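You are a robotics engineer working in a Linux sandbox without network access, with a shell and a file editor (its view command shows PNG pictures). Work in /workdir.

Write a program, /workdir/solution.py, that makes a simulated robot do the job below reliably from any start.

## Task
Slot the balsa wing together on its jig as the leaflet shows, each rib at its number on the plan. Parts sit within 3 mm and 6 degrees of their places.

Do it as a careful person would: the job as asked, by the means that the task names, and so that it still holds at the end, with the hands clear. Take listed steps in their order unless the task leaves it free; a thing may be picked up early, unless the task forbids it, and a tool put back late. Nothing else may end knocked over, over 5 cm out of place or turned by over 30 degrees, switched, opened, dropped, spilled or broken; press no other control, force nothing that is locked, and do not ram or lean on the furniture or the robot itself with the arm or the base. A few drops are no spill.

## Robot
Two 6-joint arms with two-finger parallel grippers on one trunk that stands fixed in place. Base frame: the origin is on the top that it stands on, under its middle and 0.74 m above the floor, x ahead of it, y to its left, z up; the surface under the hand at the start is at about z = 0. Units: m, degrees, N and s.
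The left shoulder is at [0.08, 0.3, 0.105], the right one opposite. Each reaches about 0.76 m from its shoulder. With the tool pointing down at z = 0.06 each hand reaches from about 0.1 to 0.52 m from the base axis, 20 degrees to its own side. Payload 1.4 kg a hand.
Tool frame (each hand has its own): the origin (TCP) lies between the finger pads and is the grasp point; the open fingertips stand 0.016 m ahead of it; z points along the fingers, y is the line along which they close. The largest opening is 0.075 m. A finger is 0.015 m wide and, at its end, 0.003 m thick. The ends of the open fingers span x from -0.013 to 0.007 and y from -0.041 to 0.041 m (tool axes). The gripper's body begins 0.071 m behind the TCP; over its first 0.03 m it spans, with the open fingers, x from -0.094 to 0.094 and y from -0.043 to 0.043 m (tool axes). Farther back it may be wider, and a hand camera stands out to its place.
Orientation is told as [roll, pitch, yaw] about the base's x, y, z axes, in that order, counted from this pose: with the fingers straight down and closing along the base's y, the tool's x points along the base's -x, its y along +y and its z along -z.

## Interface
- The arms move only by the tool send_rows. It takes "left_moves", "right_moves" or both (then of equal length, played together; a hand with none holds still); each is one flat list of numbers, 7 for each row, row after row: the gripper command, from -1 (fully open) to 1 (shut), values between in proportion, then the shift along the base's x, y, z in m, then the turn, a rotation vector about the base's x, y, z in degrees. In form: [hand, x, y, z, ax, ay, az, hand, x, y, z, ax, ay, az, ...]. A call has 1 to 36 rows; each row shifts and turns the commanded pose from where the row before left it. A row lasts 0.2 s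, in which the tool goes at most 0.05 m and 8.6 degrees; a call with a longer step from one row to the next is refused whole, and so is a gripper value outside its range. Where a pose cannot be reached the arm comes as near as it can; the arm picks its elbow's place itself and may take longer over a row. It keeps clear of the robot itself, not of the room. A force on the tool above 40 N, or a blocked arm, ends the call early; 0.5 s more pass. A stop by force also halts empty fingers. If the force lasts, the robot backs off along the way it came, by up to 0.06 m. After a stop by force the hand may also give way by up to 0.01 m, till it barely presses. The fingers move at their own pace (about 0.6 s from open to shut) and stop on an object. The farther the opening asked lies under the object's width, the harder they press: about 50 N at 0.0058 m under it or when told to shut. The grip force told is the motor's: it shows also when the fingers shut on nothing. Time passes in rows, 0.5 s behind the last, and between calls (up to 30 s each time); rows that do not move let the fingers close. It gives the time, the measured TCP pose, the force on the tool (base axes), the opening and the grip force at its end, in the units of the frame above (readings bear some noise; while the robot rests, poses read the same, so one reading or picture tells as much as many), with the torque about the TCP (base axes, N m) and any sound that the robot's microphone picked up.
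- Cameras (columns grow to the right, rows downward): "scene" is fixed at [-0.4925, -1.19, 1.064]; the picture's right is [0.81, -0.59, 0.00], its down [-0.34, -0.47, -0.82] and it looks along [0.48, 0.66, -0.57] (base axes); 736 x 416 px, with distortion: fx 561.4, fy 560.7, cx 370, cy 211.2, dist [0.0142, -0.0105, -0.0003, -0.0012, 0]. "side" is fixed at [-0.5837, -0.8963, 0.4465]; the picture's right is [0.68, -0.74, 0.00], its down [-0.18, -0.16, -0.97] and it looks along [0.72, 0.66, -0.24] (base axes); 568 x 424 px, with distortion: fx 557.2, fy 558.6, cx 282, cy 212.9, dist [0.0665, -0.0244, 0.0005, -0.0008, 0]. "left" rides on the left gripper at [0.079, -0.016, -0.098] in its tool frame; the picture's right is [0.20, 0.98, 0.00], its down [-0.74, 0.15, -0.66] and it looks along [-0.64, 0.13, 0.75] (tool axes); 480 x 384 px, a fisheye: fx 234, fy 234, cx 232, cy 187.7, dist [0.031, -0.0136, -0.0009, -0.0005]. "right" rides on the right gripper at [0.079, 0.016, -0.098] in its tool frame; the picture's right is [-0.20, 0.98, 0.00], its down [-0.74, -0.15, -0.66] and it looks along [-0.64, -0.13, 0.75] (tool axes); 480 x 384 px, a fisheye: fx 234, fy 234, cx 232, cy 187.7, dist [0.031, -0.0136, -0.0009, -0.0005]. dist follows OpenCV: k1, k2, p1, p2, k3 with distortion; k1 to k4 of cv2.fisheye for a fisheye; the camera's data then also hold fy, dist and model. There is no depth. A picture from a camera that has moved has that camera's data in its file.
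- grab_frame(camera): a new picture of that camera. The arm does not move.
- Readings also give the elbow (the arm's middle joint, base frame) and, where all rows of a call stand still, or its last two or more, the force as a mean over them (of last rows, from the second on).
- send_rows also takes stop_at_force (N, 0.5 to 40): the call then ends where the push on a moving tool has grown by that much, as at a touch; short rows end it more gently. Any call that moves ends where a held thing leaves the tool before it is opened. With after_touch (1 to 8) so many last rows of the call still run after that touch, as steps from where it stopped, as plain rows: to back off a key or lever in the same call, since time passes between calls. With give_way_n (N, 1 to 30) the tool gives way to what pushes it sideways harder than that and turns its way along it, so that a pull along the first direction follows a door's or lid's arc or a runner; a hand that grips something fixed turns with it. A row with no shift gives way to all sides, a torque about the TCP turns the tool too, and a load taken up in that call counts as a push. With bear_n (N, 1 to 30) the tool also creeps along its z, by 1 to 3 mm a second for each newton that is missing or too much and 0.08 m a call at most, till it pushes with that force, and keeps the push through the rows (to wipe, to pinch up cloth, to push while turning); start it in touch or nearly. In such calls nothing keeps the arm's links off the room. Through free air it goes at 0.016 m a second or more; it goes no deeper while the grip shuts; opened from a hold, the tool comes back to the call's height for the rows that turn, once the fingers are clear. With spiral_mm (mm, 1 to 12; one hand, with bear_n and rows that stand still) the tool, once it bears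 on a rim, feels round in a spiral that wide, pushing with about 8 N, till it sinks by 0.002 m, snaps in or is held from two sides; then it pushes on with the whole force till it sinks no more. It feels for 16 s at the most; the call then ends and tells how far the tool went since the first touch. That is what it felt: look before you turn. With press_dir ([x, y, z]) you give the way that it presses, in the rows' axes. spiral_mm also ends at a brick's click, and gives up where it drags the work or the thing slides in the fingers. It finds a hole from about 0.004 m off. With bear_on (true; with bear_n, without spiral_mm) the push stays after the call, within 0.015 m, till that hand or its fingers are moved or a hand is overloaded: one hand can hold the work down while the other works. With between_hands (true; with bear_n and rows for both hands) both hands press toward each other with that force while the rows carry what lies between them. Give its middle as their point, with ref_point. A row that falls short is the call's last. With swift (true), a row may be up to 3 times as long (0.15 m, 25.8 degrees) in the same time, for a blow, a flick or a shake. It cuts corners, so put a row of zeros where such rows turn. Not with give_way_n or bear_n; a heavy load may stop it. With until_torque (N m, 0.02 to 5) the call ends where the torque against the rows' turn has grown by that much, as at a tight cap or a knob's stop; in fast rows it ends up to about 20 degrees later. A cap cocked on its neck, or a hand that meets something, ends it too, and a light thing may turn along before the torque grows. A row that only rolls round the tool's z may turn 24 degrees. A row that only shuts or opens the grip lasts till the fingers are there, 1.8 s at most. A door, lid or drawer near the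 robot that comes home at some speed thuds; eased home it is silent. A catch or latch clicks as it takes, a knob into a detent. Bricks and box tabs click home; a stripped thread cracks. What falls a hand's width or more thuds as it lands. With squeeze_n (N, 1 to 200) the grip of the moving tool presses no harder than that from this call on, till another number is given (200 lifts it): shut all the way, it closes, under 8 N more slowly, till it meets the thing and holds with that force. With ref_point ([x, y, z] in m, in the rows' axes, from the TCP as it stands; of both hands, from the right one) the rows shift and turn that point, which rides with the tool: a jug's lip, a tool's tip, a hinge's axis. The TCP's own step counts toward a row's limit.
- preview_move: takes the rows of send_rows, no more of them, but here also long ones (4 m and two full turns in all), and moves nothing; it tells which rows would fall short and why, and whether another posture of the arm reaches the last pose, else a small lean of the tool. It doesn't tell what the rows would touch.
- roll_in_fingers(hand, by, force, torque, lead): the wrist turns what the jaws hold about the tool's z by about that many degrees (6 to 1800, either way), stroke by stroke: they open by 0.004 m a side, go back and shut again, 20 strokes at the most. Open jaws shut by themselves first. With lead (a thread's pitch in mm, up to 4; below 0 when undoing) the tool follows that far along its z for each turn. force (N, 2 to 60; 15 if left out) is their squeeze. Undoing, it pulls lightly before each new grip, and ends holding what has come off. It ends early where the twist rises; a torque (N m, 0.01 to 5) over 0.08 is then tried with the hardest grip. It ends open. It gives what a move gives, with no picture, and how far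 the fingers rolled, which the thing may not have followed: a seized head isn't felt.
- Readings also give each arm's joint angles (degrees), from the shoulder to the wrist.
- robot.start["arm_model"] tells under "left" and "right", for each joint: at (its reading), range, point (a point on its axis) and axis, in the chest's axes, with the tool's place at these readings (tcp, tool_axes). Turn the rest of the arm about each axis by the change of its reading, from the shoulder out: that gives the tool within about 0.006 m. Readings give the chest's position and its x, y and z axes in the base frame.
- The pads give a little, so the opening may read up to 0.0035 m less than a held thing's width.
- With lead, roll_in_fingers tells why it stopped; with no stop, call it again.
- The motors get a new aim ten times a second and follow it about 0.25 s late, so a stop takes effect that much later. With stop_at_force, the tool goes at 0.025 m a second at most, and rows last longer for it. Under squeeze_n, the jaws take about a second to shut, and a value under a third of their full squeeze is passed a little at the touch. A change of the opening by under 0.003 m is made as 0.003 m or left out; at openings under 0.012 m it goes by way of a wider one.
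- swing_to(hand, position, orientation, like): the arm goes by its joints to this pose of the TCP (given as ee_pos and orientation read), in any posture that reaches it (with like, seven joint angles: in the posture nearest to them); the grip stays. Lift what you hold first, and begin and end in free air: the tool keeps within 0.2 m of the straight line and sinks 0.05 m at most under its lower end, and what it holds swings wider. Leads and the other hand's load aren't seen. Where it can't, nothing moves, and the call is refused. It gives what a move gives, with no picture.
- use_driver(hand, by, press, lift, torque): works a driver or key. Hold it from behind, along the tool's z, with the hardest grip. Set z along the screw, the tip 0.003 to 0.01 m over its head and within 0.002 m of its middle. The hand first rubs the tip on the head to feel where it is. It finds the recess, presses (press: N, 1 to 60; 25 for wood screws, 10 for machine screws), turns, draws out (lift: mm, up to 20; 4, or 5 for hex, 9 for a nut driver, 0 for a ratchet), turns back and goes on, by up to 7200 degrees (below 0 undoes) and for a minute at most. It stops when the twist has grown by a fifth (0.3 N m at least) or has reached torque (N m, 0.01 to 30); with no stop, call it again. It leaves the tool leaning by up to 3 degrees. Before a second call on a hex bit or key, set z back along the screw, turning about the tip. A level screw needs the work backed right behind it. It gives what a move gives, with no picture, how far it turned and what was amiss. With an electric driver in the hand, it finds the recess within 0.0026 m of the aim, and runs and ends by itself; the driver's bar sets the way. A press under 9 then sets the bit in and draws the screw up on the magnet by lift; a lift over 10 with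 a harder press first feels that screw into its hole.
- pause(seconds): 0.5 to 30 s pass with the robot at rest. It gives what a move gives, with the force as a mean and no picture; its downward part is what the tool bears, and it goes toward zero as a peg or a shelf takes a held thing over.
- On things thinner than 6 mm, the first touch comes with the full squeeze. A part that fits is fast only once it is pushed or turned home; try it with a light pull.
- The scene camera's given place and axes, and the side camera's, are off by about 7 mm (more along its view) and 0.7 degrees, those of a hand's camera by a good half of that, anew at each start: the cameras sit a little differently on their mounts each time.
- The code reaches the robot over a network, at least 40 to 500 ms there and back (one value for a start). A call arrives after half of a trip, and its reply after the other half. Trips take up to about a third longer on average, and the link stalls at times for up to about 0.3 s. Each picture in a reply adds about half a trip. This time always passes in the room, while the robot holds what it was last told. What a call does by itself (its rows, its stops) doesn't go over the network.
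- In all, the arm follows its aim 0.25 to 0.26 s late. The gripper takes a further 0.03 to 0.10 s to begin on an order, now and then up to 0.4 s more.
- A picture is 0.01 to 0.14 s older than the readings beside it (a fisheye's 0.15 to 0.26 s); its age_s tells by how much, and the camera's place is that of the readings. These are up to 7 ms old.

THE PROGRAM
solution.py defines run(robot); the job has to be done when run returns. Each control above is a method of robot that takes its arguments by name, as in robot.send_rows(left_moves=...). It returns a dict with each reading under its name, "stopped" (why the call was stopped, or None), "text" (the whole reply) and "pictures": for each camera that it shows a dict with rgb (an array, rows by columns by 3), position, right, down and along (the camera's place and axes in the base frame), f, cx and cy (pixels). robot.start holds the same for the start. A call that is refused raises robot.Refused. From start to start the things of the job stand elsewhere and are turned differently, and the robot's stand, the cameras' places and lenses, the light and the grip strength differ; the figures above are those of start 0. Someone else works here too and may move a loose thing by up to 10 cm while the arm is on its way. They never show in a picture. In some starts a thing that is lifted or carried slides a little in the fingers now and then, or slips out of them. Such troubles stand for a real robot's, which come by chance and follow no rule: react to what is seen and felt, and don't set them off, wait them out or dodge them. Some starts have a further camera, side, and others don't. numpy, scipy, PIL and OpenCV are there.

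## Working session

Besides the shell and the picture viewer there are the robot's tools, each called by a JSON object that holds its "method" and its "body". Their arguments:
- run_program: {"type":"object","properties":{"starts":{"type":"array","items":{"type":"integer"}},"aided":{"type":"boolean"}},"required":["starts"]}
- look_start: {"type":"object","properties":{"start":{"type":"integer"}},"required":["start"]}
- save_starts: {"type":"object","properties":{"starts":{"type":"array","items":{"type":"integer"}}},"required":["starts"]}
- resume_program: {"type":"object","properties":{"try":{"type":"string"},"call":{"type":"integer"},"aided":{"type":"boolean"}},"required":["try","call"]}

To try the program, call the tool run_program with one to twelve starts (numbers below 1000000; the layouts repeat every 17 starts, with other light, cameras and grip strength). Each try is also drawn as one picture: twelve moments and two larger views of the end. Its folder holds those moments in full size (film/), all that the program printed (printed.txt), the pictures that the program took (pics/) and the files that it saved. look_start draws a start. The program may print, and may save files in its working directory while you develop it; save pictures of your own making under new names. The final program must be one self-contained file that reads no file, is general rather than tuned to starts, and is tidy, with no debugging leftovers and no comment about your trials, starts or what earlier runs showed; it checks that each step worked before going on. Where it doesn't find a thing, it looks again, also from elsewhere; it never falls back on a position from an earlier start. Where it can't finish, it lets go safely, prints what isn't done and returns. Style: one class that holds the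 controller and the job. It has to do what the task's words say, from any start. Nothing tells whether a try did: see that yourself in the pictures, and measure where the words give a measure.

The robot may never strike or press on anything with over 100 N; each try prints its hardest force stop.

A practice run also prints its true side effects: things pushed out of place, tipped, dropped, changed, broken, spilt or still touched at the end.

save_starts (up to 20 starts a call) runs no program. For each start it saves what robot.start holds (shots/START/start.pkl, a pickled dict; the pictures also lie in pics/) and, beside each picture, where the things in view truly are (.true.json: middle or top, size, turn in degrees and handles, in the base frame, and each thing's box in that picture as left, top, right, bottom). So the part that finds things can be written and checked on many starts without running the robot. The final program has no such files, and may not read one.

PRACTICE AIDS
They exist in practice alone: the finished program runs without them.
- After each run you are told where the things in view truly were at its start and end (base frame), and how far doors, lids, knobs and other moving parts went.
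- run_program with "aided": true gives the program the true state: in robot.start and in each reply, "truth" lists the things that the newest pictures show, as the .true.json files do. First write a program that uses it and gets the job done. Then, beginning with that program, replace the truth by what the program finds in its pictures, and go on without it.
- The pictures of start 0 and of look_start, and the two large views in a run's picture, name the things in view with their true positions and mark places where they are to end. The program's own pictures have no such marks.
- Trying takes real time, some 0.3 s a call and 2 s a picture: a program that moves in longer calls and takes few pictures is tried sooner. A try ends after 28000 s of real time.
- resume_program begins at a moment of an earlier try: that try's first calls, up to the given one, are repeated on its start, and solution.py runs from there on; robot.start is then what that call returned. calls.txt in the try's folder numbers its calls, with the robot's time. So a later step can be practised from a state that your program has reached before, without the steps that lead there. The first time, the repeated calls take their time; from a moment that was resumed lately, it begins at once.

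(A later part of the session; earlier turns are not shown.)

{"method": "run_program", "body": {"starts": [212,213,214,215,216,217,218,219,220,221,222,223]}}

```text
start 212: the program ran to its end; ended at 1262 s after 623 calls; force stops 0; side effects: none; picture: runs/023_start212/film.png
truly, at the start (base frame, m): number one rib middle [0.388, -0.329, 0.018], turned 180.0 degrees; number two rib middle [0.289, -0.326, 0.018], turned -180.0 degrees; number three rib middle [0.454, -0.324, 0.018], turned 180.0 degrees; number four rib middle [0.223, -0.322, 0.018], turned -180.0 degrees; number five rib middle [0.355, -0.32, 0.018], turned -180.0 degrees; number six rib middle [0.487, -0.317, 0.018], turned -180.0 degrees; number seven rib middle [0.256, -0.315, 0.018], turned -180.0 degrees; number eight rib middle [0.421, -0.313, 0.018], turned -180.0 degrees; number nine rib middle [0.322, -0.311, 0.018], turned -180.0 degrees; main spar middle [0.233, 0.01, 0.019], turned -19.0 degrees; rear spar middle [0.381, 0.254, 0.018], turned 0.0 degrees; trailing edge strip middle [0.38, 0.372, 0.016], turned 6.0 degrees; leading edge dowel middle [0.383, 0.286, 0.016], turned 0.0 degrees; top spar middle [0.383, 0.32, 0.016], turned 0.0 degrees; wing tip block middle [0.454, 0.023, 0.008], turned -11.0 degrees; black gear middle [0.343, -0.51, 0.019], turned -90.0 degrees
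truly, at the end (base frame, m): number one rib middle [0.305, 0.15, 0.024], turned -90.0 degrees; number two rib middle [0.303, 0.11, 0.024], turned -90.0 degrees; number three rib middle [0.3, 0.07, 0.024], turned -90.0 degrees; number four rib middle [0.298, 0.03, 0.024], turned -90.0 degrees; number five rib middle [0.296, -0.01, 0.024], turned -90.0 degrees; number six rib middle [0.293, -0.05, 0.024], turned -90.0 degrees; number seven rib middle [0.291, -0.09, 0.024], turned -90.0 degrees; number eight rib middle [0.289, -0.13, 0.024], turned -90.0 degrees; number nine rib middle [0.287, -0.17, 0.024], turned -90.0 degrees; main spar middle [0.271, -0.013, 0.019], turned -90.0 degrees; rear spar middle [0.317, -0.013, 0.018], turned -90.0 degrees; trailing edge strip middle [0.365, -0.007, 0.016], turned -90.0 degrees; leading edge dowel middle [0.24, -0.007, 0.019], turned -90.0 degrees; top spar middle [0.271, -0.006, 0.033], turned -90.0 degrees; wing tip block middle [0.296, -0.188, 0.02], turned -90.0 degrees; ball bearing middle [0.233, -0.51, 0.017], turned -90.0 degrees
The wing is slotted together.

start 213: the program ran to its end; ended at 1313 s after 644 calls; force stops 0; side effects: none; picture: runs/023_start213/film.png
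truly, at the start (base frame, m): number one rib middle [0.388, -0.229, 0.018], turned 180.0 degrees; number two rib middle [0.289, -0.226, 0.018], turned -180.0 degrees; number three rib middle [0.454, -0.224, 0.018], turned 180.0 degrees; number four rib middle [0.223, -0.222, 0.018], turned -180.0 degrees; number five rib middle [0.355, -0.22, 0.018], turned -180.0 degrees; number six rib middle [0.487, -0.217, 0.018], turned -180.0 degrees; number seven rib middle [0.256, -0.215, 0.018], turned -180.0 degrees; number eight rib middle [0.421, -0.213, 0.018], turned -180.0 degrees; number nine rib middle [0.322, -0.211, 0.018], turned -180.0 degrees; main spar middle [0.292, 0.214, 0.019], turned 13.0 degrees; rear spar middle [0.381, 0.354, 0.018], turned 0.0 degrees; trailing edge strip middle [0.38, 0.472, 0.016], turned 6.0 degrees; leading edge dowel middle [0.383, 0.386, 0.016], turned 0.0 degrees; top spar middle [0.383, 0.42, 0.016], turned 0.0 degrees; wing tip block middle [0.454, 0.011, 0.008], turned 0.0 degrees; black gear middle [0.343, -0.41, 0.019], turned -90.0 degrees
truly, at the end (base frame, m): number one rib middle [0.304, 0.25, 0.024], turned -90.0 degrees; number two rib middle [0.302, 0.21, 0.024], turned -90.0 degrees; number three rib middle [0.3, 0.17, 0.024], turned -90.0 degrees; number four rib middle [0.298, 0.13, 0.024], turned -90.0 degrees; number five rib middle [0.296, 0.09, 0.024], turned -90.0 degrees; number six rib middle [0.293, 0.05, 0.024], turned -90.0 degrees; number seven rib middle [0.291, 0.01, 0.024], turned -90.0 degrees; number eight rib middle [0.289, -0.03, 0.024], turned -90.0 degrees; number nine rib middle [0.287, -0.07, 0.024], turned -90.0 degrees; main spar middle [0.271, 0.087, 0.019], turned -90.0 degrees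; rear spar middle [0.317, 0.087, 0.018], turned -90.0 degrees; trailing edge strip middle [0.365, 0.093, 0.016], turned -90.0 degrees; leading edge dowel middle [0.24, 0.093, 0.019], turned -90.0 degrees; top spar middle [0.271, 0.094, 0.033], turned -90.0 degrees; wing tip block middle [0.296, -0.089, 0.02], turned -90.0 degrees; ball bearing middle [0.233, -0.41, 0.017], turned -90.0 degrees
The wing is slotted together.

start 214: the program ran to its end; ended at 1354 s after 659 calls; force stops 0; side effects: none; picture: runs/023_start214/film.png
truly, at the start (base frame, m): number one rib middle [0.388, -0.329, 0.018], turned 180.0 degrees; number two rib middle [0.289, -0.326, 0.018], turned -180.0 degrees; number three rib middle [0.454, -0.324, 0.018], turned 180.0 degrees; number four rib middle [0.223, -0.322, 0.018], turned -180.0 degrees; number five rib middle [0.355, -0.32, 0.018], turned -180.0 degrees; number six rib middle [0.487, -0.317, 0.018], turned -180.0 degrees; number seven rib middle [0.256, -0.315, 0.018], turned -180.0 degrees; number eight rib middle [0.421, -0.313, 0.018], turned -180.0 degrees; number nine rib middle [0.322, -0.311, 0.018], turned -180.0 degrees; main spar middle [0.287, -0.032, 0.019], turned -78.0 degrees; rear spar middle [0.381, 0.254, 0.018], turned 0.0 degrees; trailing edge strip middle [0.38, 0.372, 0.016], turned 6.0 degrees; leading edge dowel middle [0.383, 0.286, 0.016], turned 0.0 degrees; top spar middle [0.383, 0.32, 0.016], turned 0.0 degrees; wing tip block middle [0.598, -0.3, 0.008], turned -89.0 degrees; black gear middle [0.343, -0.51, 0.019], turned -90.0 degrees
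truly, at the end (base frame, m): number one rib middle [0.304, 0.15, 0.024], turned -90.0 degrees; number two rib middle [0.302, 0.11, 0.024], turned -90.0 degrees; number three rib middle [0.3, 0.07, 0.024], turned -90.0 degrees; number four rib middle [0.298, 0.03, 0.024], turned -90.0 degrees; number five rib middle [0.295, -0.01, 0.024], turned -90.0 degrees; number six rib middle [0.293, -0.05, 0.024], turned -90.0 degrees; number seven rib middle [0.291, -0.09, 0.024], turned -90.0 degrees; number eight rib middle [0.288, -0.13, 0.024], turned -90.0 degrees; number nine rib middle [0.286, -0.169, 0.024], turned -90.0 degrees; main spar middle [0.271, -0.013, 0.019], turned -90.0 degrees; rear spar middle [0.317, -0.013, 0.018], turned -90.0 degrees; trailing edge strip middle [0.365, -0.007, 0.016], turned -90.0 degrees; leading edge dowel middle [0.24, -0.007, 0.019], turned -90.0 degrees; top spar middle [0.271, -0.007, 0.033], turned -90.0 degrees; wing tip block middle [0.296, -0.189, 0.02], turned -89.0 degrees; ball bearing middle [0.233, -0.51, 0.017], turned -90.0 degrees
The wing is slotted together.

start 215: the program ran to its end; ended at 1144 s after 630 calls; force stops 0; side effects: none; picture: runs/023_start215/film.png
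truly, at the start (base frame, m): number one rib middle [0.388, -0.329, 0.018], turned 180.0 degrees; number two rib middle [0.289, -0.326, 0.018], turned -180.0 degrees; number three rib middle [0.454, -0.324, 0.018], turned 180.0 degrees; number four rib middle [0.223, -0.322, 0.018], turned -180.0 degrees; number five rib middle [0.355, -0.32, 0.018], turned -180.0 degrees; number six rib middle [0.487, -0.317, 0.018], turned -180.0 degrees; number seven rib middle [0.256, -0.315, 0.018], turned -180.0 degrees; number eight rib middle [0.421, -0.313, 0.018], turned -180.0 degrees; number nine rib middle [0.322, -0.311, 0.018], turned -180.0 degrees; main spar middle [0.381, 0.222, 0.019], turned 0.0 degrees; rear spar middle [0.381, 0.254, 0.018], turned 0.0 degrees; trailing edge strip middle [0.38, 0.372, 0.016], turned 6.0 degrees; leading edge dowel middle [0.383, 0.286, 0.016], turned 0.0 degrees; top spar middle [0.383, 0.32, 0.016], turned 0.0 degrees; wing tip block middle [0.451, -0.07, 0.008], turned 160.0 degrees; black gear middle [0.343, -0.51, 0.019], turned -90.0 degrees
truly, at the end (base frame, m): number one rib middle [0.305, 0.15, 0.024], turned -90.0 degrees; number two rib middle [0.302, 0.11, 0.024], turned -90.0 degrees; number three rib middle [0.3, 0.07, 0.024], turned -90.0 degrees; number four rib middle [0.298, 0.03, 0.024], turned -90.0 degrees; number five rib middle [0.295, -0.01, 0.024], turned -90.0 degrees; number six rib middle [0.293, -0.05, 0.024], turned -90.0 degrees; number seven rib middle [0.291, -0.09, 0.024], turned -90.0 degrees; number eight rib middle [0.288, -0.13, 0.024], turned -90.0 degrees; number nine rib middle [0.286, -0.17, 0.024], turned -90.0 degrees; main spar middle [0.271, -0.013, 0.019], turned -90.0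 degrees; rear spar middle [0.317, -0.013, 0.018], turned -90.0 degrees; trailing edge strip middle [0.365, -0.007, 0.016], turned -90.0 degrees; leading edge dowel middle [0.24, -0.006, 0.019], turned -90.0 degrees; top spar middle [0.271, -0.008, 0.033], turned -90.0 degrees; wing tip block middle [0.295, -0.189, 0.02], turned -91.0 degrees; ball bearing middle [0.233, -0.51, 0.017], turned -90.0 degrees
The wing is slotted together.

start 216: the program ran to its end; ended at 1179 s after 604 calls; force stops 0; side effects: none; picture: runs/023_start216/film.png
truly, at the start (base frame, m): number one rib middle [0.388, -0.329, 0.018], turned 180.0 degrees; number two rib middle [0.289, -0.326, 0.018], turned -180.0 degrees; number three rib middle [0.454, -0.324, 0.018], turned 180.0 degrees; number four rib middle [0.223, -0.322, 0.018], turned -180.0 degrees; number five rib middle [0.355, -0.32, 0.018], turned -180.0 degrees; number six rib middle [0.487, -0.317, 0.018], turned -180.0 degrees; number seven rib middle [0.256, -0.315, 0.018], turned -180.0 degrees; number eight rib middle [0.421, -0.313, 0.018], turned -180.0 degrees; number nine rib middle [0.322, -0.311, 0.018], turned -180.0 degrees; main spar middle [0.381, 0.222, 0.019], turned 0.0 degrees; rear spar middle [0.381, 0.254, 0.018], turned 0.0 degrees; trailing edge strip middle [0.38, 0.372, 0.016], turned 6.0 degrees; leading edge dowel middle [0.383, 0.286, 0.016], turned 0.0 degrees; top spar middle [0.383, 0.32, 0.016], turned 0.0 degrees; wing tip block middle [0.459, -0.022, 0.008], turned -6.0 degrees; black gear middle [0.343, -0.51, 0.019], turned -90.0 degrees
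truly, at the end (base frame, m): number one rib middle [0.304, 0.15, 0.024], turned -90.0 degrees; number two rib middle [0.302, 0.11, 0.024], turned -90.0 degrees; number three rib middle [0.3, 0.07, 0.024], turned -90.0 degrees; number four rib middle [0.298, 0.03, 0.024], turned -90.0 degrees; number five rib middle [0.296, -0.01, 0.024], turned -90.0 degrees; number six rib middle [0.294, -0.05, 0.024], turned -90.0 degrees; number seven rib middle [0.291, -0.09, 0.024], turned -90.0 degrees; number eight rib middle [0.289, -0.13, 0.024], turned -90.0 degrees; number nine rib middle [0.287, -0.17, 0.024], turned -90.0 degrees; main spar middle [0.271, -0.013, 0.019], turned -90.0 degrees; rear spar middle [0.317, -0.013, 0.018], turned -90.0 degrees; trailing edge strip middle [0.364, -0.007, 0.016], turned -90.0 degrees; leading edge dowel middle [0.24, -0.007, 0.019], turned -90.0 degrees; top spar middle [0.272, -0.007, 0.033], turned -90.0 degrees; wing tip block middle [0.295, -0.187, 0.02], turned -90.0 degrees; ball bearing middle [0.233, -0.51, 0.017], turned -90.0 degrees
The wing is slotted together.

start 217: the program ran to its end; ended at 1507 s after 756 calls; force stops 0; side effects: none; picture: runs/023_start217/film.png
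truly, at the start (base frame, m): number one rib middle [0.388, -0.229, 0.018], turned 180.0 degrees; number two rib middle [0.289, -0.226, 0.018], turned -180.0 degrees; number three rib middle [0.454, -0.224, 0.018], turned 180.0 degrees; number four rib middle [0.223, -0.222, 0.018], turned -180.0 degrees; number five rib middle [0.355, -0.22, 0.018], turned -180.0 degrees; number six rib middle [0.487, -0.217, 0.018], turned -180.0 degrees; number seven rib middle [0.256, -0.215, 0.018], turned -180.0 degrees; number eight rib middle [0.421, -0.213, 0.018], turned -180.0 degrees; number nine rib middle [0.322, -0.211, 0.018], turned -180.0 degrees; main spar middle [0.327, 0.186, 0.019], turned -159.0 degrees; rear spar middle [0.381, 0.354, 0.018], turned 0.0 degrees; trailing edge strip middle [0.38, 0.472, 0.016], turned 6.0 degrees; leading edge dowel middle [0.383, 0.386, 0.016], turned 0.0 degrees; top spar middle [0.383, 0.42, 0.016], turned 0.0 degrees; wing tip block middle [0.458, 0.028, 0.008], turned -171.0 degrees; black gear middle [0.343, -0.41, 0.019], turned -90.0 degrees
truly, at the end (base frame, m): number one rib middle [0.305, 0.25, 0.024], turned -90.0 degrees; number two rib middle [0.303, 0.21, 0.024], turned -90.0 degrees; number three rib middle [0.3, 0.17, 0.024], turned -90.0 degrees; number four rib middle [0.298, 0.13, 0.024], turned -90.0 degrees; number five rib middle [0.296, 0.09, 0.024], turned -90.0 degrees; number six rib middle [0.294, 0.05, 0.024], turned -90.0 degrees; number seven rib middle [0.292, 0.01, 0.024], turned -90.0 degrees; number eight rib middle [0.289, -0.03, 0.024], turned -90.0 degrees; number nine rib middle [0.287, -0.07, 0.024], turned -90.0 degrees; main spar middle [0.271, 0.087, 0.019], turned -90.0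 degrees; rear spar middle [0.317, 0.087, 0.018], turned -90.0 degrees; trailing edge strip middle [0.365, 0.093, 0.016], turned -90.0 degrees; leading edge dowel middle [0.24, 0.094, 0.019], turned -90.0 degrees; top spar middle [0.272, 0.093, 0.033], turned -90.0 degrees; wing tip block middle [0.295, -0.088, 0.02], turned -90.0 degrees; ball bearing middle [0.233, -0.41, 0.017], turned -90.0 degrees
the rib 4 isn't where it was
The wing is slotted together.

start 218: the program ran to its end; ended at 1478 s after 721 calls; force stops 0; side effects: none; picture: runs/023_start218/film.png
truly, at the start (base frame, m): number one rib middle [0.388, -0.229, 0.018], turned 180.0 degrees; number two rib middle [0.289, -0.226, 0.018], turned -180.0 degrees; number three rib middle [0.454, -0.224, 0.018], turned 180.0 degrees; number four rib middle [0.223, -0.222, 0.018], turned -180.0 degrees; number five rib middle [0.355, -0.22, 0.018], turned -180.0 degrees; number six rib middle [0.487, -0.217, 0.018], turned -180.0 degrees; number seven rib middle [0.256, -0.215, 0.018], turned -180.0 degrees; number eight rib middle [0.421, -0.213, 0.018], turned -180.0 degrees; number nine rib middle [0.322, -0.211, 0.018], turned -180.0 degrees; main spar middle [0.327, 0.177, 0.019], turned 8.0 degrees; rear spar middle [0.381, 0.354, 0.018], turned 0.0 degrees; trailing edge strip middle [0.38, 0.472, 0.016], turned 6.0 degrees; leading edge dowel middle [0.383, 0.386, 0.016], turned 0.0 degrees; top spar middle [0.383, 0.42, 0.016], turned 0.0 degrees; wing tip block middle [0.465, -0.001, 0.008], turned 18.0 degrees; black gear middle [0.343, -0.41, 0.019], turned -90.0 degrees
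truly, at the end (base frame, m): number one rib middle [0.305, 0.25, 0.024], turned -90.0 degrees; number two rib middle [0.302, 0.21, 0.024], turned -90.0 degrees; number three rib middle [0.3, 0.17, 0.024], turned -90.0 degrees; number four rib middle [0.298, 0.13, 0.024], turned -90.0 degrees; number five rib middle [0.296, 0.09, 0.024], turned -90.0 degrees; number six rib middle [0.293, 0.05, 0.024], turned -90.0 degrees; number seven rib middle [0.291, 0.01, 0.024], turned -90.0 degrees; number eight rib middle [0.289, -0.03, 0.024], turned -90.0 degrees; number nine rib middle [0.287, -0.07, 0.024], turned -90.0 degrees; main spar middle [0.271, 0.087, 0.019], turned -90.0 degrees; rear spar middle [0.317, 0.087, 0.018], turned -90.0 degrees; trailing edge strip middle [0.365, 0.093, 0.016], turned -90.0 degrees; leading edge dowel middle [0.24, 0.094, 0.019], turned -90.0 degrees; top spar middle [0.271, 0.094, 0.033], turned -90.0 degrees; wing tip block middle [0.296, -0.089, 0.02], turned -89.0 degrees; ball bearing middle [0.233, -0.41, 0.017], turned -90.0 degrees
The wing is slotted together.

start 219: the program ran to its end; ended at 1381 s after 671 calls; force stops 0; side effects: none; picture: runs/023_start219/film.png
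truly, at the start (base frame, m): number one rib middle [0.388, -0.229, 0.018], turned 180.0 degrees; number two rib middle [0.289, -0.226, 0.018], turned -180.0 degrees; number three rib middle [0.454, -0.224, 0.018], turned 180.0 degrees; number four rib middle [0.223, -0.222, 0.018], turned -180.0 degrees; number five rib middle [0.355, -0.22, 0.018], turned -180.0 degrees; number six rib middle [0.487, -0.217, 0.018], turned -180.0 degrees; number seven rib middle [0.256, -0.215, 0.018], turned -180.0 degrees; number eight rib middle [0.421, -0.213, 0.018], turned -180.0 degrees; number nine rib middle [0.322, -0.211, 0.018], turned -180.0 degrees; main spar middle [0.381, 0.322, 0.019], turned 0.0 degrees; rear spar middle [0.381, 0.354, 0.018], turned 0.0 degrees; trailing edge strip middle [0.38, 0.472, 0.016], turned 6.0 degrees; leading edge dowel middle [0.383, 0.386, 0.016], turned 0.0 degrees; top spar middle [0.383, 0.42, 0.016], turned 0.0 degrees; wing tip block middle [0.456, -0.052, 0.008], turned 2.0 degrees; black gear middle [0.343, -0.41, 0.019], turned -90.0 degrees
truly, at the end (base frame, m): number one rib middle [0.305, 0.25, 0.024], turned -90.0 degrees; number two rib middle [0.303, 0.21, 0.024], turned -90.0 degrees; number three rib middle [0.3, 0.17, 0.024], turned -90.0 degrees; number four rib middle [0.298, 0.13, 0.024], turned -90.0 degrees; number five rib middle [0.296, 0.09, 0.024], turned -90.0 degrees; number six rib middle [0.294, 0.05, 0.024], turned -90.0 degrees; number seven rib middle [0.292, 0.01, 0.024], turned -90.0 degrees; number eight rib middle [0.289, -0.03, 0.024], turned -90.0 degrees; number nine rib middle [0.287, -0.069, 0.024], turned -90.0 degrees; main spar middle [0.271, 0.087, 0.019], turned -90.0 degrees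; rear spar middle [0.317, 0.087, 0.018], turned -90.0 degrees; trailing edge strip middle [0.365, 0.093, 0.016], turned -90.0 degrees; leading edge dowel middle [0.241, 0.093, 0.019], turned -90.0 degrees; top spar middle [0.272, 0.093, 0.033], turned -90.0 degrees; wing tip block middle [0.296, -0.088, 0.02], turned -89.0 degrees; ball bearing middle [0.233, -0.41, 0.017], turned -90.0 degrees
The wing is slotted together.

start 220: the program ran to its end; ended at 77 s after 31 calls; force stops 0; side effects: none; picture: runs/023_start220/film.png
truly, at the start (base frame, m): number one rib middle [0.388, -0.229, 0.018], turned 180.0 degrees; number two rib middle [0.289, -0.226, 0.018], turned -180.0 degrees; number three rib middle [0.454, -0.224, 0.018], turned 180.0 degrees; number four rib middle [0.223, -0.222, 0.018], turned -180.0 degrees; number five rib middle [0.355, -0.22, 0.018], turned -180.0 degrees; number six rib middle [0.487, -0.217, 0.018], turned -180.0 degrees; number seven rib middle [0.256, -0.215, 0.018], turned -180.0 degrees; number eight rib middle [0.421, -0.213, 0.018], turned -180.0 degrees; number nine rib middle [0.322, -0.211, 0.018], turned -180.0 degrees; main spar middle [0.244, 0.065, 0.019], turned -131.0 degrees; rear spar middle [0.384, 0.341, 0.018], turned 1.0 degrees; trailing edge strip middle [0.38, 0.472, 0.016], turned 6.0 degrees; leading edge dowel middle [0.383, 0.386, 0.016], turned 0.0 degrees; top spar middle [0.383, 0.42, 0.016], turned 0.0 degrees; wing tip block middle [0.428, -0.057, 0.008], turned 179.0 degrees; black gear middle [0.343, -0.41, 0.019], turned -90.0 degrees
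truly, at the end (base frame, m): number one rib middle [0.388, -0.229, 0.018], turned 180.0 degrees; number two rib middle [0.289, -0.226, 0.018], turned -180.0 degrees; number three rib middle [0.454, -0.224, 0.018], turned 180.0 degrees; number four rib middle [0.223, -0.222, 0.018], turned -180.0 degrees; number five rib middle [0.355, -0.22, 0.018], turned -180.0 degrees; number six rib middle [0.487, -0.217, 0.018], turned -180.0 degrees; number seven rib middle [0.256, -0.215, 0.018], turned -180.0 degrees; number eight rib middle [0.421, -0.213, 0.018], turned -180.0 degrees; number nine rib middle [0.322, -0.211, 0.018], turned -180.0 degrees; main spar middle [0.244, 0.065, 0.019], turned -131.0 degrees; rear spar middle [0.384, 0.341, 0.018], turned 1.0 degrees; trailing edge strip middle [0.38, 0.472, 0.016], turned 6.0 degrees; leading edge dowel middle [0.383, 0.386, 0.016], turned 0.0 degrees; top spar middle [0.383, 0.42, 0.016], turned 0.0 degrees; wing tip block middle [0.428, -0.057, 0.008], turned 179.0 degrees; ball bearing middle [0.233, -0.41, 0.017], turned -90.0 degrees
Not done, for the jig isn't to be seen. Left to fit: main spar, rear spar, trailing edge, rib 1, rib 2, rib 3, rib 4, rib 5, rib 6, rib 7, rib 8, rib 9, tip block, dowel, top spar.

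start 221: the program ran to its end; ended at 1134 s after 590 calls; force stops 0; side effects: none; picture: runs/023_start221/film.png
truly, at the start (base frame, m): number one rib middle [0.388, -0.329, 0.018], turned 180.0 degrees; number two rib middle [0.289, -0.326, 0.018], turned -180.0 degrees; number three rib middle [0.454, -0.324, 0.018], turned 180.0 degrees; number four rib middle [0.223, -0.322, 0.018], turned -180.0 degrees; number five rib middle [0.355, -0.32, 0.018], turned -180.0 degrees; number six rib middle [0.487, -0.317, 0.018], turned -180.0 degrees; number seven rib middle [0.256, -0.315, 0.018], turned -180.0 degrees; number eight rib middle [0.421, -0.313, 0.018], turned -180.0 degrees; number nine rib middle [0.322, -0.311, 0.018], turned -180.0 degrees; main spar middle [0.261, 0.022, 0.019], turned 129.0 degrees; rear spar middle [0.381, 0.254, 0.018], turned 0.0 degrees; trailing edge strip middle [0.38, 0.372, 0.016], turned 6.0 degrees; leading edge dowel middle [0.383, 0.286, 0.016], turned 0.0 degrees; top spar middle [0.383, 0.32, 0.016], turned 0.0 degrees; wing tip block middle [0.452, -0.018, 0.008], turned 9.0 degrees; black gear middle [0.343, -0.51, 0.019], turned -90.0 degrees
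truly, at the end (base frame, m): number one rib middle [0.304, 0.15, 0.024], turned -90.0 degrees; number two rib middle [0.302, 0.11, 0.024], turned -90.0 degrees; number three rib middle [0.3, 0.07, 0.024], turned -90.0 degrees; number four rib middle [0.298, 0.03, 0.024], turned -90.0 degrees; number five rib middle [0.296, -0.01, 0.024], turned -90.0 degrees; number six rib middle [0.294, -0.05, 0.024], turned -90.0 degrees; number seven rib middle [0.291, -0.09, 0.024], turned -90.0 degrees; number eight rib middle [0.289, -0.13, 0.024], turned -90.0 degrees; number nine rib middle [0.287, -0.17, 0.024], turned -90.0 degrees; main spar middle [0.271, -0.013, 0.019], turned -90.0 degrees; rear spar middle [0.317, -0.013, 0.018], turned -90.0 degrees; trailing edge strip middle [0.365, -0.007, 0.016], turned -90.0 degrees; leading edge dowel middle [0.24, -0.007, 0.019], turned -90.0 degrees; top spar middle [0.271, -0.007, 0.033], turned -90.0 degrees; wing tip block middle [0.296, -0.189, 0.02], turned -90.0 degrees; ball bearing middle [0.233, -0.51, 0.017], turned -90.0 degrees
The wing is slotted together.

start 222: the program ran to its end; ended at 1456 s after 731 calls; force stops 0; side effects: none; picture: runs/023_start222/film.png
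truly, at the start (base frame, m): number one rib middle [0.388, -0.329, 0.018], turned 180.0 degrees; number two rib middle [0.289, -0.326, 0.018], turned -180.0 degrees; number three rib middle [0.454, -0.324, 0.018], turned 180.0 degrees; number four rib middle [0.223, -0.322, 0.018], turned -180.0 degrees; number five rib middle [0.355, -0.32, 0.018], turned -180.0 degrees; number six rib middle [0.487, -0.317, 0.018], turned -180.0 degrees; number seven rib middle [0.256, -0.315, 0.018], turned -180.0 degrees; number eight rib middle [0.421, -0.313, 0.018], turned -180.0 degrees; number nine rib middle [0.322, -0.311, 0.018], turned -180.0 degrees; main spar middle [0.357, 0.058, 0.019], turned -82.0 degrees; rear spar middle [0.381, 0.254, 0.018], turned 0.0 degrees; trailing edge strip middle [0.38, 0.372, 0.016], turned 6.0 degrees; leading edge dowel middle [0.383, 0.286, 0.016], turned 0.0 degrees; top spar middle [0.383, 0.32, 0.016], turned 0.0 degrees; wing tip block middle [0.476, -0.012, 0.008], turned -5.0 degrees; black gear middle [0.343, -0.51, 0.019], turned -90.0 degrees
truly, at the end (base frame, m): number one rib middle [0.305, 0.15, 0.024], turned -90.0 degrees; number two rib middle [0.303, 0.11, 0.024], turned -90.0 degrees; number three rib middle [0.3, 0.07, 0.024], turned -90.0 degrees; number four rib middle [0.298, 0.03, 0.024], turned -90.0 degrees; number five rib middle [0.296, -0.01, 0.024], turned -90.0 degrees; number six rib middle [0.294, -0.05, 0.024], turned -90.0 degrees; number seven rib middle [0.292, -0.09, 0.024], turned -90.0 degrees; number eight rib middle [0.289, -0.13, 0.024], turned -90.0 degrees; number nine rib middle [0.287, -0.17, 0.024], turned -90.0 degrees; main spar middle [0.271, -0.013, 0.019], turned -90.0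 degrees; rear spar middle [0.317, -0.013, 0.018], turned -90.0 degrees; trailing edge strip middle [0.365, -0.007, 0.016], turned -90.0 degrees; leading edge dowel middle [0.24, -0.007, 0.019], turned -90.0 degrees; top spar middle [0.272, -0.007, 0.033], turned -90.0 degrees; wing tip block middle [0.295, -0.189, 0.02], turned -91.0 degrees; brass gear middle [0.288, -0.51, 0.019], turned -90.0 degrees
the left arm stopped: stopped in row 2 (left hand): the held thing left the tool; the commanded pose is now the measured one
the rib 5 has left the fingers
The wing is slotted together.

start 223: the program ran to its end; ended at 1834 s after 813 calls; force stops 0; side effects: none; picture: runs/023_start223/film.png
truly, at the start (base frame, m): number one rib middle [0.388, -0.229, 0.018], turned 180.0 degrees; number two rib middle [0.289, -0.226, 0.018], turned -180.0 degrees; number three rib middle [0.454, -0.224, 0.018], turned 180.0 degrees; number four rib middle [0.223, -0.222, 0.018], turned -180.0 degrees; number five rib middle [0.355, -0.22, 0.018], turned -180.0 degrees; number six rib middle [0.487, -0.217, 0.018], turned -180.0 degrees; number seven rib middle [0.256, -0.215, 0.018], turned -180.0 degrees; number eight rib middle [0.421, -0.213, 0.018], turned -180.0 degrees; number nine rib middle [0.322, -0.211, 0.018], turned -180.0 degrees; main spar middle [0.24, 0.111, 0.019], turned -156.0 degrees; rear spar middle [0.381, 0.354, 0.018], turned 0.0 degrees; trailing edge strip middle [0.38, 0.472, 0.016], turned 6.0 degrees; leading edge dowel middle [0.383, 0.386, 0.016], turned 0.0 degrees; top spar middle [0.383, 0.42, 0.016], turned 0.0 degrees; wing tip block middle [0.6, -0.244, 0.008], turned 171.0 degrees; black gear middle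 [0.343, -0.41, 0.019], turned -90.0 degrees
truly, at the end (base frame, m): number one rib middle [0.305, 0.25, 0.024], turned -90.0 degrees; number two rib middle [0.303, 0.21, 0.024], turned -90.0 degrees; number three rib middle [0.301, 0.17, 0.024], turned -90.0 degrees; number four rib middle [0.298, 0.13, 0.024], turned -90.0 degrees; number five rib middle [0.296, 0.09, 0.024], turned -90.0 degrees; number six rib middle [0.294, 0.05, 0.024], turned -90.0 degrees; number seven rib middle [0.292, 0.01, 0.024], turned -90.0 degrees; number eight rib middle [0.289, -0.03, 0.024], turned -90.0 degrees; number nine rib middle [0.287, -0.07, 0.024], turned -90.0 degrees; main spar middle [0.271, 0.087, 0.019], turned -90.0 degrees; rear spar middle [0.317, 0.087, 0.018], turned -90.0 degrees; trailing edge strip middle [0.364, 0.093, 0.016], turned -90.0 degrees; leading edge dowel middle [0.241, 0.093, 0.019], turned -90.0 degrees; top spar middle [0.272, 0.093, 0.033], turned -90.0 degrees; wing tip block middle [0.296, -0.089, 0.02], turned -90.0 degrees; output gear middle [0.288, -0.46, 0.026], turned -90.0 degrees
The wing is slotted together.
```

```bash
cd /workdir && ls runs/023_start220/pics | grep png | tr '\n' ' '; cat tools/pm.py; cat runs/023_start220/pics/$(ls runs/023_start220/pics | grep json | tail -1) | head -c 600; python - <<'P'
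import cv2,glob,numpy as np
F=sorted(glob.glob('runs/023_start220/pics/*.png')); R=[f for f in F if 'right' in f][1:7]; L=[f for f in F if 'left' in f][1:4]
I=[cv2.imread(f)[:270] for f in L+R]
cv2.imwrite('v/m.png',np.vstack([np.hstack(I[i:i+3]) for i in (0,3,6)]))
P
```

```text
000_left.png 000_right.png 000_scene.png 000_side.png 004_left.png 007_left.png 009_left.png 012_left.png 014_left.png 017_left.png 019_left.png 022_left.png 026_right.png 029_right.png 032_right.png 035_right.png 038_right.png 041_right.png # montage of raw pictures by file number: run:start:number
import sys,glob,cv2,numpy as np
I=[]
for a in sys.argv[1:]:
    run,st,n=a.split(':'); f=glob.glob(f'/workdir/runs/{int(run):03d}_start{st}/pics/{int(n):03d}_*.png')[0]
    im=np.ascontiguousarray(cv2.imread(f)[:264][::-1,::-1]); cv2.putText(im,a,(3,14),0,.5,(0,255,255),1); I.append(im)
I+=[I[0]*0]*(-len(I)%4); cv2.imwrite('/workdir/v/m.png',np.vstack([np.hstack(I[i:i+4]) for i in range(0,len(I),4)]))
{"position": [0.1951, -0.3369, 0.2161], "right": [0.2835, 0.9589, -0.0043], "down": [0.7277, -0.2123, 0.6523], "along": [0.6246, -0.188, -0.758], "f": 234.0, "cx": 232.0, "cy": 187.7, "fy": 234.0, "dist": [0.031, -0.0136, -0.0009, -0.0005], "model": "fisheye", "age_s": 0.161}
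```

View /workdir/v/m.png

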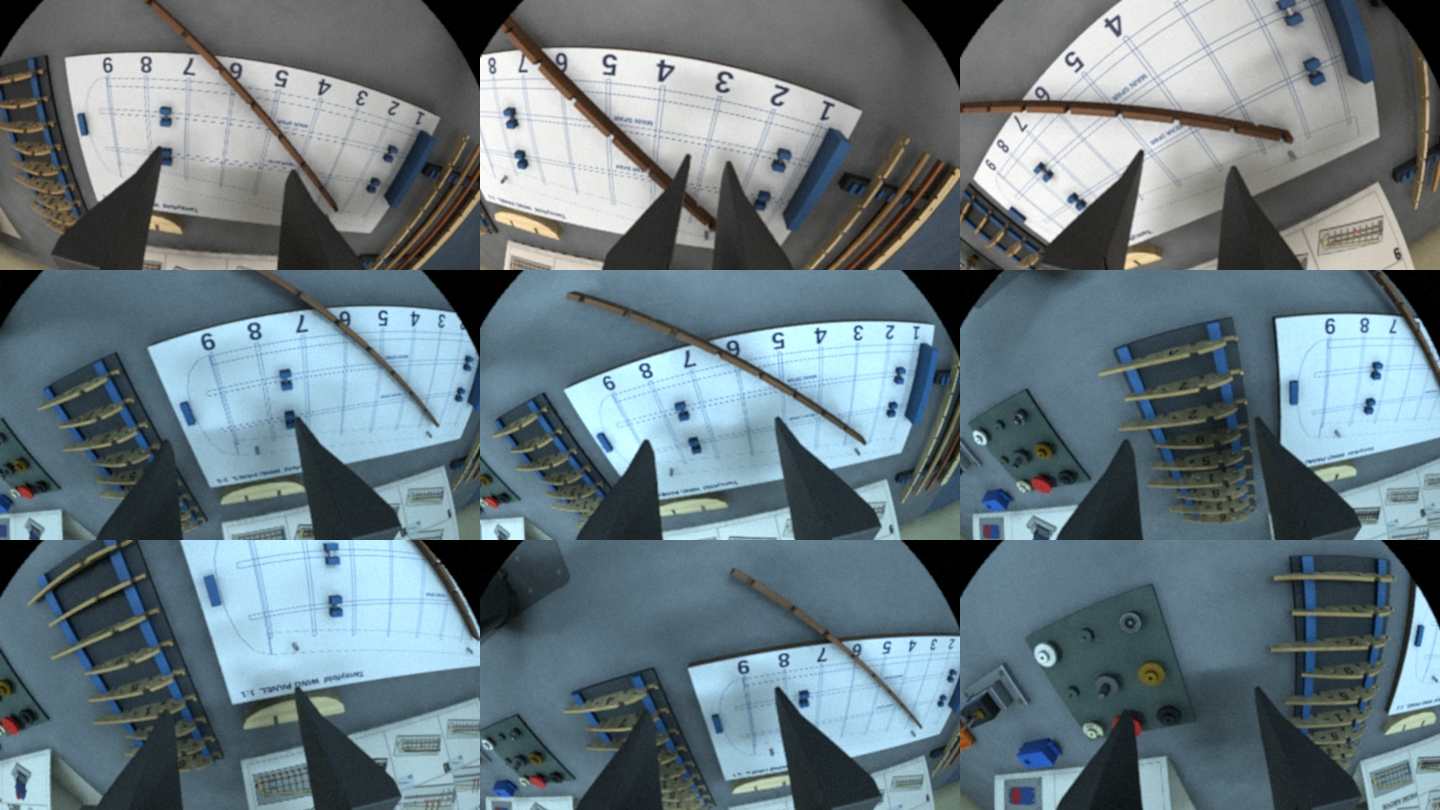

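{"method": "save_starts", "body": {"starts": [300,301,302,303,304,305,306,307,308,309,310,311,312,313,314,315,316,317,318,319]}}

```text
shots/300: start.pkl, pics/000_scene.true.json, pics/000_right.true.json, pics/000_left.true.json, pics/000_side.true.json
shots/301: start.pkl, pics/000_scene.true.json, pics/000_right.true.json, pics/000_left.true.json, pics/000_side.true.json
shots/302: start.pkl, pics/000_scene.true.json, pics/000_right.true.json, pics/000_left.true.json, pics/000_side.true.json
shots/303: start.pkl, pics/000_scene.true.json, pics/000_right.true.json, pics/000_left.true.json, pics/000_side.true.json
shots/304: start.pkl, pics/000_scene.true.json, pics/000_right.true.json, pics/000_left.true.json, pics/000_side.true.json
shots/305: start.pkl, pics/000_scene.true.json, pics/000_right.true.json, pics/000_left.true.json, pics/000_side.true.json
shots/306: start.pkl, pics/000_scene.true.json, pics/000_right.true.json, pics/000_left.true.json, pics/000_side.true.json
shots/307: start.pkl, pics/000_scene.true.json, pics/000_right.true.json, pics/000_left.true.json, pics/000_side.true.json
shots/308: start.pkl, pics/000_scene.true.json, pics/000_right.true.json, pics/000_left.true.json, pics/000_side.true.json
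shots/309: start.pkl, pics/000_scene.true.json, pics/000_right.true.json, pics/000_left.true.json, pics/000_side.true.json
shots/310: start.pkl, pics/000_scene.true.json, pics/000_right.true.json, pics/000_left.true.json, pics/000_side.true.json
shots/311: start.pkl, pics/000_scene.true.json, pics/000_right.true.json, pics/000_left.true.json, pics/000_side.true.json
shots/312: start.pkl, pics/000_scene.true.json, pics/000_right.true.json, pics/000_left.true.json, pics/000_side.true.json
shots/313: start.pkl, pics/000_scene.true.json, pics/000_right.true.json, pics/000_left.true.json, pics/000_side.true.json
shots/314: start.pkl, pics/000_scene.true.json, pics/000_right.true.json, pics/000_left.true.json, pics/000_side.true.json
shots/315: start.pkl, pics/000_scene.true.json, pics/000_right.true.json, pics/000_left.true.json, pics/000_side.true.json
shots/316: start.pkl, pics/000_scene.true.json, pics/000_right.true.json, pics/000_left.true.json, pics/000_side.true.json
shots/317: start.pkl, pics/000_scene.true.json, pics/000_right.true.json, pics/000_left.true.json, pics/000_side.true.json
shots/318: start.pkl, pics/000_scene.true.json, pics/000_right.true.json, pics/000_left.true.json, pics/000_side.true.json
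shots/319: start.pkl, pics/000_scene.true.json, pics/000_right.true.json, pics/000_left.true.json, pics/000_side.true.json
```

{"method": "save_starts", "body": {"starts": [320,321,322,323,324,325,326,327,328,329,330,331,332,333,334,335,336,337,338,339]}}

```text
shots/320: start.pkl, pics/000_scene.true.json, pics/000_right.true.json, pics/000_left.true.json, pics/000_side.true.json
shots/321: start.pkl, pics/000_scene.true.json, pics/000_right.true.json, pics/000_left.true.json, pics/000_side.true.json
shots/322: start.pkl, pics/000_scene.true.json, pics/000_right.true.json, pics/000_left.true.json, pics/000_side.true.json
shots/323: start.pkl, pics/000_scene.true.json, pics/000_right.true.json, pics/000_left.true.json, pics/000_side.true.json
shots/324: start.pkl, pics/000_scene.true.json, pics/000_right.true.json, pics/000_left.true.json, pics/000_side.true.json
shots/325: start.pkl, pics/000_scene.true.json, pics/000_right.true.json, pics/000_left.true.json, pics/000_side.true.json
shots/326: start.pkl, pics/000_scene.true.json, pics/000_right.true.json, pics/000_left.true.json, pics/000_side.true.json
shots/327: start.pkl, pics/000_scene.true.json, pics/000_right.true.json, pics/000_left.true.json, pics/000_side.true.json
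shots/328: start.pkl, pics/000_scene.true.json, pics/000_right.true.json, pics/000_left.true.json, pics/000_side.true.json
shots/329: start.pkl, pics/000_scene.true.json, pics/000_right.true.json, pics/000_left.true.json, pics/000_side.true.json
shots/330: start.pkl, pics/000_scene.true.json, pics/000_right.true.json, pics/000_left.true.json, pics/000_side.true.json
shots/331: start.pkl, pics/000_scene.true.json, pics/000_right.true.json, pics/000_left.true.json, pics/000_side.true.json
shots/332: start.pkl, pics/000_scene.true.json, pics/000_right.true.json, pics/000_left.true.json, pics/000_side.true.json
shots/333: start.pkl, pics/000_scene.true.json, pics/000_right.true.json, pics/000_left.true.json, pics/000_side.true.json
shots/334: start.pkl, pics/000_scene.true.json, pics/000_right.true.json, pics/000_left.true.json, pics/000_side.true.json
shots/335: start.pkl, pics/000_scene.true.json, pics/000_right.true.json, pics/000_left.true.json, pics/000_side.true.json
shots/336: start.pkl, pics/000_scene.true.json, pics/000_right.true.json, pics/000_left.true.json, pics/000_side.true.json
shots/337: start.pkl, pics/000_scene.true.json, pics/000_right.true.json, pics/000_left.true.json, pics/000_side.true.json
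shots/338: start.pkl, pics/000_scene.true.json, pics/000_right.true.json, pics/000_left.true.json, pics/000_side.true.json
shots/339: start.pkl, pics/000_scene.true.json, pics/000_right.true.json, pics/000_left.true.json, pics/000_side.true.json
```

{"method": "save_starts", "body": {"starts": [340,341,342,343,344,345,346,347,348,349,350,351,352,353,354,355,356,357,358,359]}}

```text
shots/340: start.pkl, pics/000_scene.true.json, pics/000_right.true.json, pics/000_left.true.json, pics/000_side.true.json
shots/341: start.pkl, pics/000_scene.true.json, pics/000_right.true.json, pics/000_left.true.json, pics/000_side.true.json
shots/342: start.pkl, pics/000_scene.true.json, pics/000_right.true.json, pics/000_left.true.json, pics/000_side.true.json
shots/343: start.pkl, pics/000_scene.true.json, pics/000_right.true.json, pics/000_left.true.json, pics/000_side.true.json
shots/344: start.pkl, pics/000_scene.true.json, pics/000_right.true.json, pics/000_left.true.json, pics/000_side.true.json
shots/345: start.pkl, pics/000_scene.true.json, pics/000_right.true.json, pics/000_left.true.json, pics/000_side.true.json
shots/346: start.pkl, pics/000_scene.true.json, pics/000_right.true.json, pics/000_left.true.json, pics/000_side.true.json
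shots/347: start.pkl, pics/000_scene.true.json, pics/000_right.true.json, pics/000_left.true.json, pics/000_side.true.json
shots/348: start.pkl, pics/000_scene.true.json, pics/000_right.true.json, pics/000_left.true.json, pics/000_side.true.json
shots/349: start.pkl, pics/000_scene.true.json, pics/000_right.true.json, pics/000_left.true.json, pics/000_side.true.json
shots/350: start.pkl, pics/000_scene.true.json, pics/000_right.true.json, pics/000_left.true.json, pics/000_side.true.json
shots/351: start.pkl, pics/000_scene.true.json, pics/000_right.true.json, pics/000_left.true.json, pics/000_side.true.json
shots/352: start.pkl, pics/000_scene.true.json, pics/000_right.true.json, pics/000_left.true.json, pics/000_side.true.json
shots/353: start.pkl, pics/000_scene.true.json, pics/000_right.true.json, pics/000_left.true.json, pics/000_side.true.json
shots/354: start.pkl, pics/000_scene.true.json, pics/000_right.true.json, pics/000_left.true.json, pics/000_side.true.json
shots/355: start.pkl, pics/000_scene.true.json, pics/000_right.true.json, pics/000_left.true.json, pics/000_side.true.json
shots/356: start.pkl, pics/000_scene.true.json, pics/000_right.true.json, pics/000_left.true.json, pics/000_side.true.json
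shots/357: start.pkl, pics/000_scene.true.json, pics/000_right.true.json, pics/000_left.true.json, pics/000_side.true.json
shots/358: start.pkl, pics/000_scene.true.json, pics/000_right.true.json, pics/000_left.true.json, pics/000_side.true.json
shots/359: start.pkl, pics/000_scene.true.json, pics/000_right.true.json, pics/000_left.true.json, pics/000_side.true.json
```

{"method": "save_starts", "body": {"starts": [360,361,362,363,364,365,366,367,368,369,370,371,372,373,374,375,376,377,378,379]}}

```text
shots/360: start.pkl, pics/000_scene.true.json, pics/000_right.true.json, pics/000_left.true.json, pics/000_side.true.json
shots/361: start.pkl, pics/000_scene.true.json, pics/000_right.true.json, pics/000_left.true.json, pics/000_side.true.json
shots/362: start.pkl, pics/000_scene.true.json, pics/000_right.true.json, pics/000_left.true.json, pics/000_side.true.json
shots/363: start.pkl, pics/000_scene.true.json, pics/000_right.true.json, pics/000_left.true.json, pics/000_side.true.json
shots/364: start.pkl, pics/000_scene.true.json, pics/000_right.true.json, pics/000_left.true.json, pics/000_side.true.json
shots/365: start.pkl, pics/000_scene.true.json, pics/000_right.true.json, pics/000_left.true.json, pics/000_side.true.json
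shots/366: start.pkl, pics/000_scene.true.json, pics/000_right.true.json, pics/000_left.true.json, pics/000_side.true.json
shots/367: start.pkl, pics/000_scene.true.json, pics/000_right.true.json, pics/000_left.true.json, pics/000_side.true.json
shots/368: start.pkl, pics/000_scene.true.json, pics/000_right.true.json, pics/000_left.true.json, pics/000_side.true.json
shots/369: start.pkl, pics/000_scene.true.json, pics/000_right.true.json, pics/000_left.true.json, pics/000_side.true.json
shots/370: start.pkl, pics/000_scene.true.json, pics/000_right.true.json, pics/000_left.true.json, pics/000_side.true.json
shots/371: start.pkl, pics/000_scene.true.json, pics/000_right.true.json, pics/000_left.true.json, pics/000_side.true.json
shots/372: start.pkl, pics/000_scene.true.json, pics/000_right.true.json, pics/000_left.true.json, pics/000_side.true.json
shots/373: start.pkl, pics/000_scene.true.json, pics/000_right.true.json, pics/000_left.true.json, pics/000_side.true.json
shots/374: start.pkl, pics/000_scene.true.json, pics/000_right.true.json, pics/000_left.true.json, pics/000_side.true.json
shots/375: start.pkl, pics/000_scene.true.json, pics/000_right.true.json, pics/000_left.true.json, pics/000_side.true.json
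shots/376: start.pkl, pics/000_scene.true.json, pics/000_right.true.json, pics/000_left.true.json, pics/000_side.true.json
shots/377: start.pkl, pics/000_scene.true.json, pics/000_right.true.json, pics/000_left.true.json, pics/000_side.true.json
shots/378: start.pkl, pics/000_scene.true.json, pics/000_right.true.json, pics/000_left.true.json, pics/000_side.true.json
shots/379: start.pkl, pics/000_scene.true.json, pics/000_right.true.json, pics/000_left.true.json, pics/000_side.true.json
```

{"method": "save_starts", "body": {"starts": [380,381,382,383,384,385,386,387,388,389,390,391,392,393,394,395,396,397,398,399]}}

```text
shots/380: start.pkl, pics/000_scene.true.json, pics/000_right.true.json, pics/000_left.true.json, pics/000_side.true.json
shots/381: start.pkl, pics/000_scene.true.json, pics/000_right.true.json, pics/000_left.true.json, pics/000_side.true.json
shots/382: start.pkl, pics/000_scene.true.json, pics/000_right.true.json, pics/000_left.true.json, pics/000_side.true.json
shots/383: start.pkl, pics/000_scene.true.json, pics/000_right.true.json, pics/000_left.true.json, pics/000_side.true.json
shots/384: start.pkl, pics/000_scene.true.json, pics/000_right.true.json, pics/000_left.true.json, pics/000_side.true.json
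shots/385: start.pkl, pics/000_scene.true.json, pics/000_right.true.json, pics/000_left.true.json, pics/000_side.true.json
shots/386: start.pkl, pics/000_scene.true.json, pics/000_right.true.json, pics/000_left.true.json, pics/000_side.true.json
shots/387: start.pkl, pics/000_scene.true.json, pics/000_right.true.json, pics/000_left.true.json, pics/000_side.true.json
shots/388: start.pkl, pics/000_scene.true.json, pics/000_right.true.json, pics/000_left.true.json, pics/000_side.true.json
shots/389: start.pkl, pics/000_scene.true.json, pics/000_right.true.json, pics/000_left.true.json, pics/000_side.true.json
shots/390: start.pkl, pics/000_scene.true.json, pics/000_right.true.json, pics/000_left.true.json, pics/000_side.true.json
shots/391: start.pkl, pics/000_scene.true.json, pics/000_right.true.json, pics/000_left.true.json, pics/000_side.true.json
shots/392: start.pkl, pics/000_scene.true.json, pics/000_right.true.json, pics/000_left.true.json, pics/000_side.true.json
shots/393: start.pkl, pics/000_scene.true.json, pics/000_right.true.json, pics/000_left.true.json, pics/000_side.true.json
shots/394: start.pkl, pics/000_scene.true.json, pics/000_right.true.json, pics/000_left.true.json, pics/000_side.true.json
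shots/395: start.pkl, pics/000_scene.true.json, pics/000_right.true.json, pics/000_left.true.json, pics/000_side.true.json
shots/396: start.pkl, pics/000_scene.true.json, pics/000_right.true.json, pics/000_left.true.json, pics/000_side.true.json
shots/397: start.pkl, pics/000_scene.true.json, pics/000_right.true.json, pics/000_left.true.json, pics/000_side.true.json
shots/398: start.pkl, pics/000_scene.true.json, pics/000_right.true.json, pics/000_left.true.json, pics/000_side.true.json
shots/399: start.pkl, pics/000_scene.true.json, pics/000_right.true.json, pics/000_left.true.json, pics/000_side.true.json
```

{"method": "save_starts", "body": {"starts": [400,401,402,403,404,405,406,407,408,409,410,411,412,413,414,415,416,417,418,419]}}

```text
shots/400: start.pkl, pics/000_scene.true.json, pics/000_right.true.json, pics/000_left.true.json, pics/000_side.true.json
shots/401: start.pkl, pics/000_scene.true.json, pics/000_right.true.json, pics/000_left.true.json, pics/000_side.true.json
shots/402: start.pkl, pics/000_scene.true.json, pics/000_right.true.json, pics/000_left.true.json, pics/000_side.true.json
shots/403: start.pkl, pics/000_scene.true.json, pics/000_right.true.json, pics/000_left.true.json, pics/000_side.true.json
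shots/404: start.pkl, pics/000_scene.true.json, pics/000_right.true.json, pics/000_left.true.json, pics/000_side.true.json
shots/405: start.pkl, pics/000_scene.true.json, pics/000_right.true.json, pics/000_left.true.json, pics/000_side.true.json
shots/406: start.pkl, pics/000_scene.true.json, pics/000_right.true.json, pics/000_left.true.json, pics/000_side.true.json
shots/407: start.pkl, pics/000_scene.true.json, pics/000_right.true.json, pics/000_left.true.json, pics/000_side.true.json
shots/408: start.pkl, pics/000_scene.true.json, pics/000_right.true.json, pics/000_left.true.json, pics/000_side.true.json
shots/409: start.pkl, pics/000_scene.true.json, pics/000_right.true.json, pics/000_left.true.json, pics/000_side.true.json
shots/410: start.pkl, pics/000_scene.true.json, pics/000_right.true.json, pics/000_left.true.json, pics/000_side.true.json
shots/411: start.pkl, pics/000_scene.true.json, pics/000_right.true.json, pics/000_left.true.json, pics/000_side.true.json
shots/412: start.pkl, pics/000_scene.true.json, pics/000_right.true.json, pics/000_left.true.json, pics/000_side.true.json
shots/413: start.pkl, pics/000_scene.true.json, pics/000_right.true.json, pics/000_left.true.json, pics/000_side.true.json
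shots/414: start.pkl, pics/000_scene.true.json, pics/000_right.true.json, pics/000_left.true.json, pics/000_side.true.json
shots/415: start.pkl, pics/000_scene.true.json, pics/000_right.true.json, pics/000_left.true.json, pics/000_side.true.json
shots/416: start.pkl, pics/000_scene.true.json, pics/000_right.true.json, pics/000_left.true.json, pics/000_side.true.json
shots/417: start.pkl, pics/000_scene.true.json, pics/000_right.true.json, pics/000_left.true.json, pics/000_side.true.json
shots/418: start.pkl, pics/000_scene.true.json, pics/000_right.true.json, pics/000_left.true.json, pics/000_side.true.json
shots/419: start.pkl, pics/000_scene.true.json, pics/000_right.true.json, pics/000_left.true.json, pics/000_side.true.json
```

{"method": "save_starts", "body": {"starts": [420,421,422,423,424,425,426,427,428,429,430,431,432,433,434,435,436,437,438,439]}}

```text
shots/420: start.pkl, pics/000_scene.true.json, pics/000_right.true.json, pics/000_left.true.json, pics/000_side.true.json
shots/421: start.pkl, pics/000_scene.true.json, pics/000_right.true.json, pics/000_left.true.json, pics/000_side.true.json
shots/422: start.pkl, pics/000_scene.true.json, pics/000_right.true.json, pics/000_left.true.json, pics/000_side.true.json
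shots/423: start.pkl, pics/000_scene.true.json, pics/000_right.true.json, pics/000_left.true.json, pics/000_side.true.json
shots/424: start.pkl, pics/000_scene.true.json, pics/000_right.true.json, pics/000_left.true.json, pics/000_side.true.json
shots/425: start.pkl, pics/000_scene.true.json, pics/000_right.true.json, pics/000_left.true.json, pics/000_side.true.json
shots/426: start.pkl, pics/000_scene.true.json, pics/000_right.true.json, pics/000_left.true.json, pics/000_side.true.json
shots/427: start.pkl, pics/000_scene.true.json, pics/000_right.true.json, pics/000_left.true.json, pics/000_side.true.json
shots/428: start.pkl, pics/000_scene.true.json, pics/000_right.true.json, pics/000_left.true.json, pics/000_side.true.json
shots/429: start.pkl, pics/000_scene.true.json, pics/000_right.true.json, pics/000_left.true.json, pics/000_side.true.json
shots/430: start.pkl, pics/000_scene.true.json, pics/000_right.true.json, pics/000_left.true.json, pics/000_side.true.json
shots/431: start.pkl, pics/000_scene.true.json, pics/000_right.true.json, pics/000_left.true.json, pics/000_side.true.json
shots/432: start.pkl, pics/000_scene.true.json, pics/000_right.true.json, pics/000_left.true.json, pics/000_side.true.json
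shots/433: start.pkl, pics/000_scene.true.json, pics/000_right.true.json, pics/000_left.true.json, pics/000_side.true.json
shots/434: start.pkl, pics/000_scene.true.json, pics/000_right.true.json, pics/000_left.true.json, pics/000_side.true.json
shots/435: start.pkl, pics/000_scene.true.json, pics/000_right.true.json, pics/000_left.true.json, pics/000_side.true.json
shots/436: start.pkl, pics/000_scene.true.json, pics/000_right.true.json, pics/000_left.true.json, pics/000_side.true.json
shots/437: start.pkl, pics/000_scene.true.json, pics/000_right.true.json, pics/000_left.true.json, pics/000_side.true.json
shots/438: start.pkl, pics/000_scene.true.json, pics/000_right.true.json, pics/000_left.true.json, pics/000_side.true.json
shots/439: start.pkl, pics/000_scene.true.json, pics/000_right.true.json, pics/000_left.true.json, pics/000_side.true.json
```

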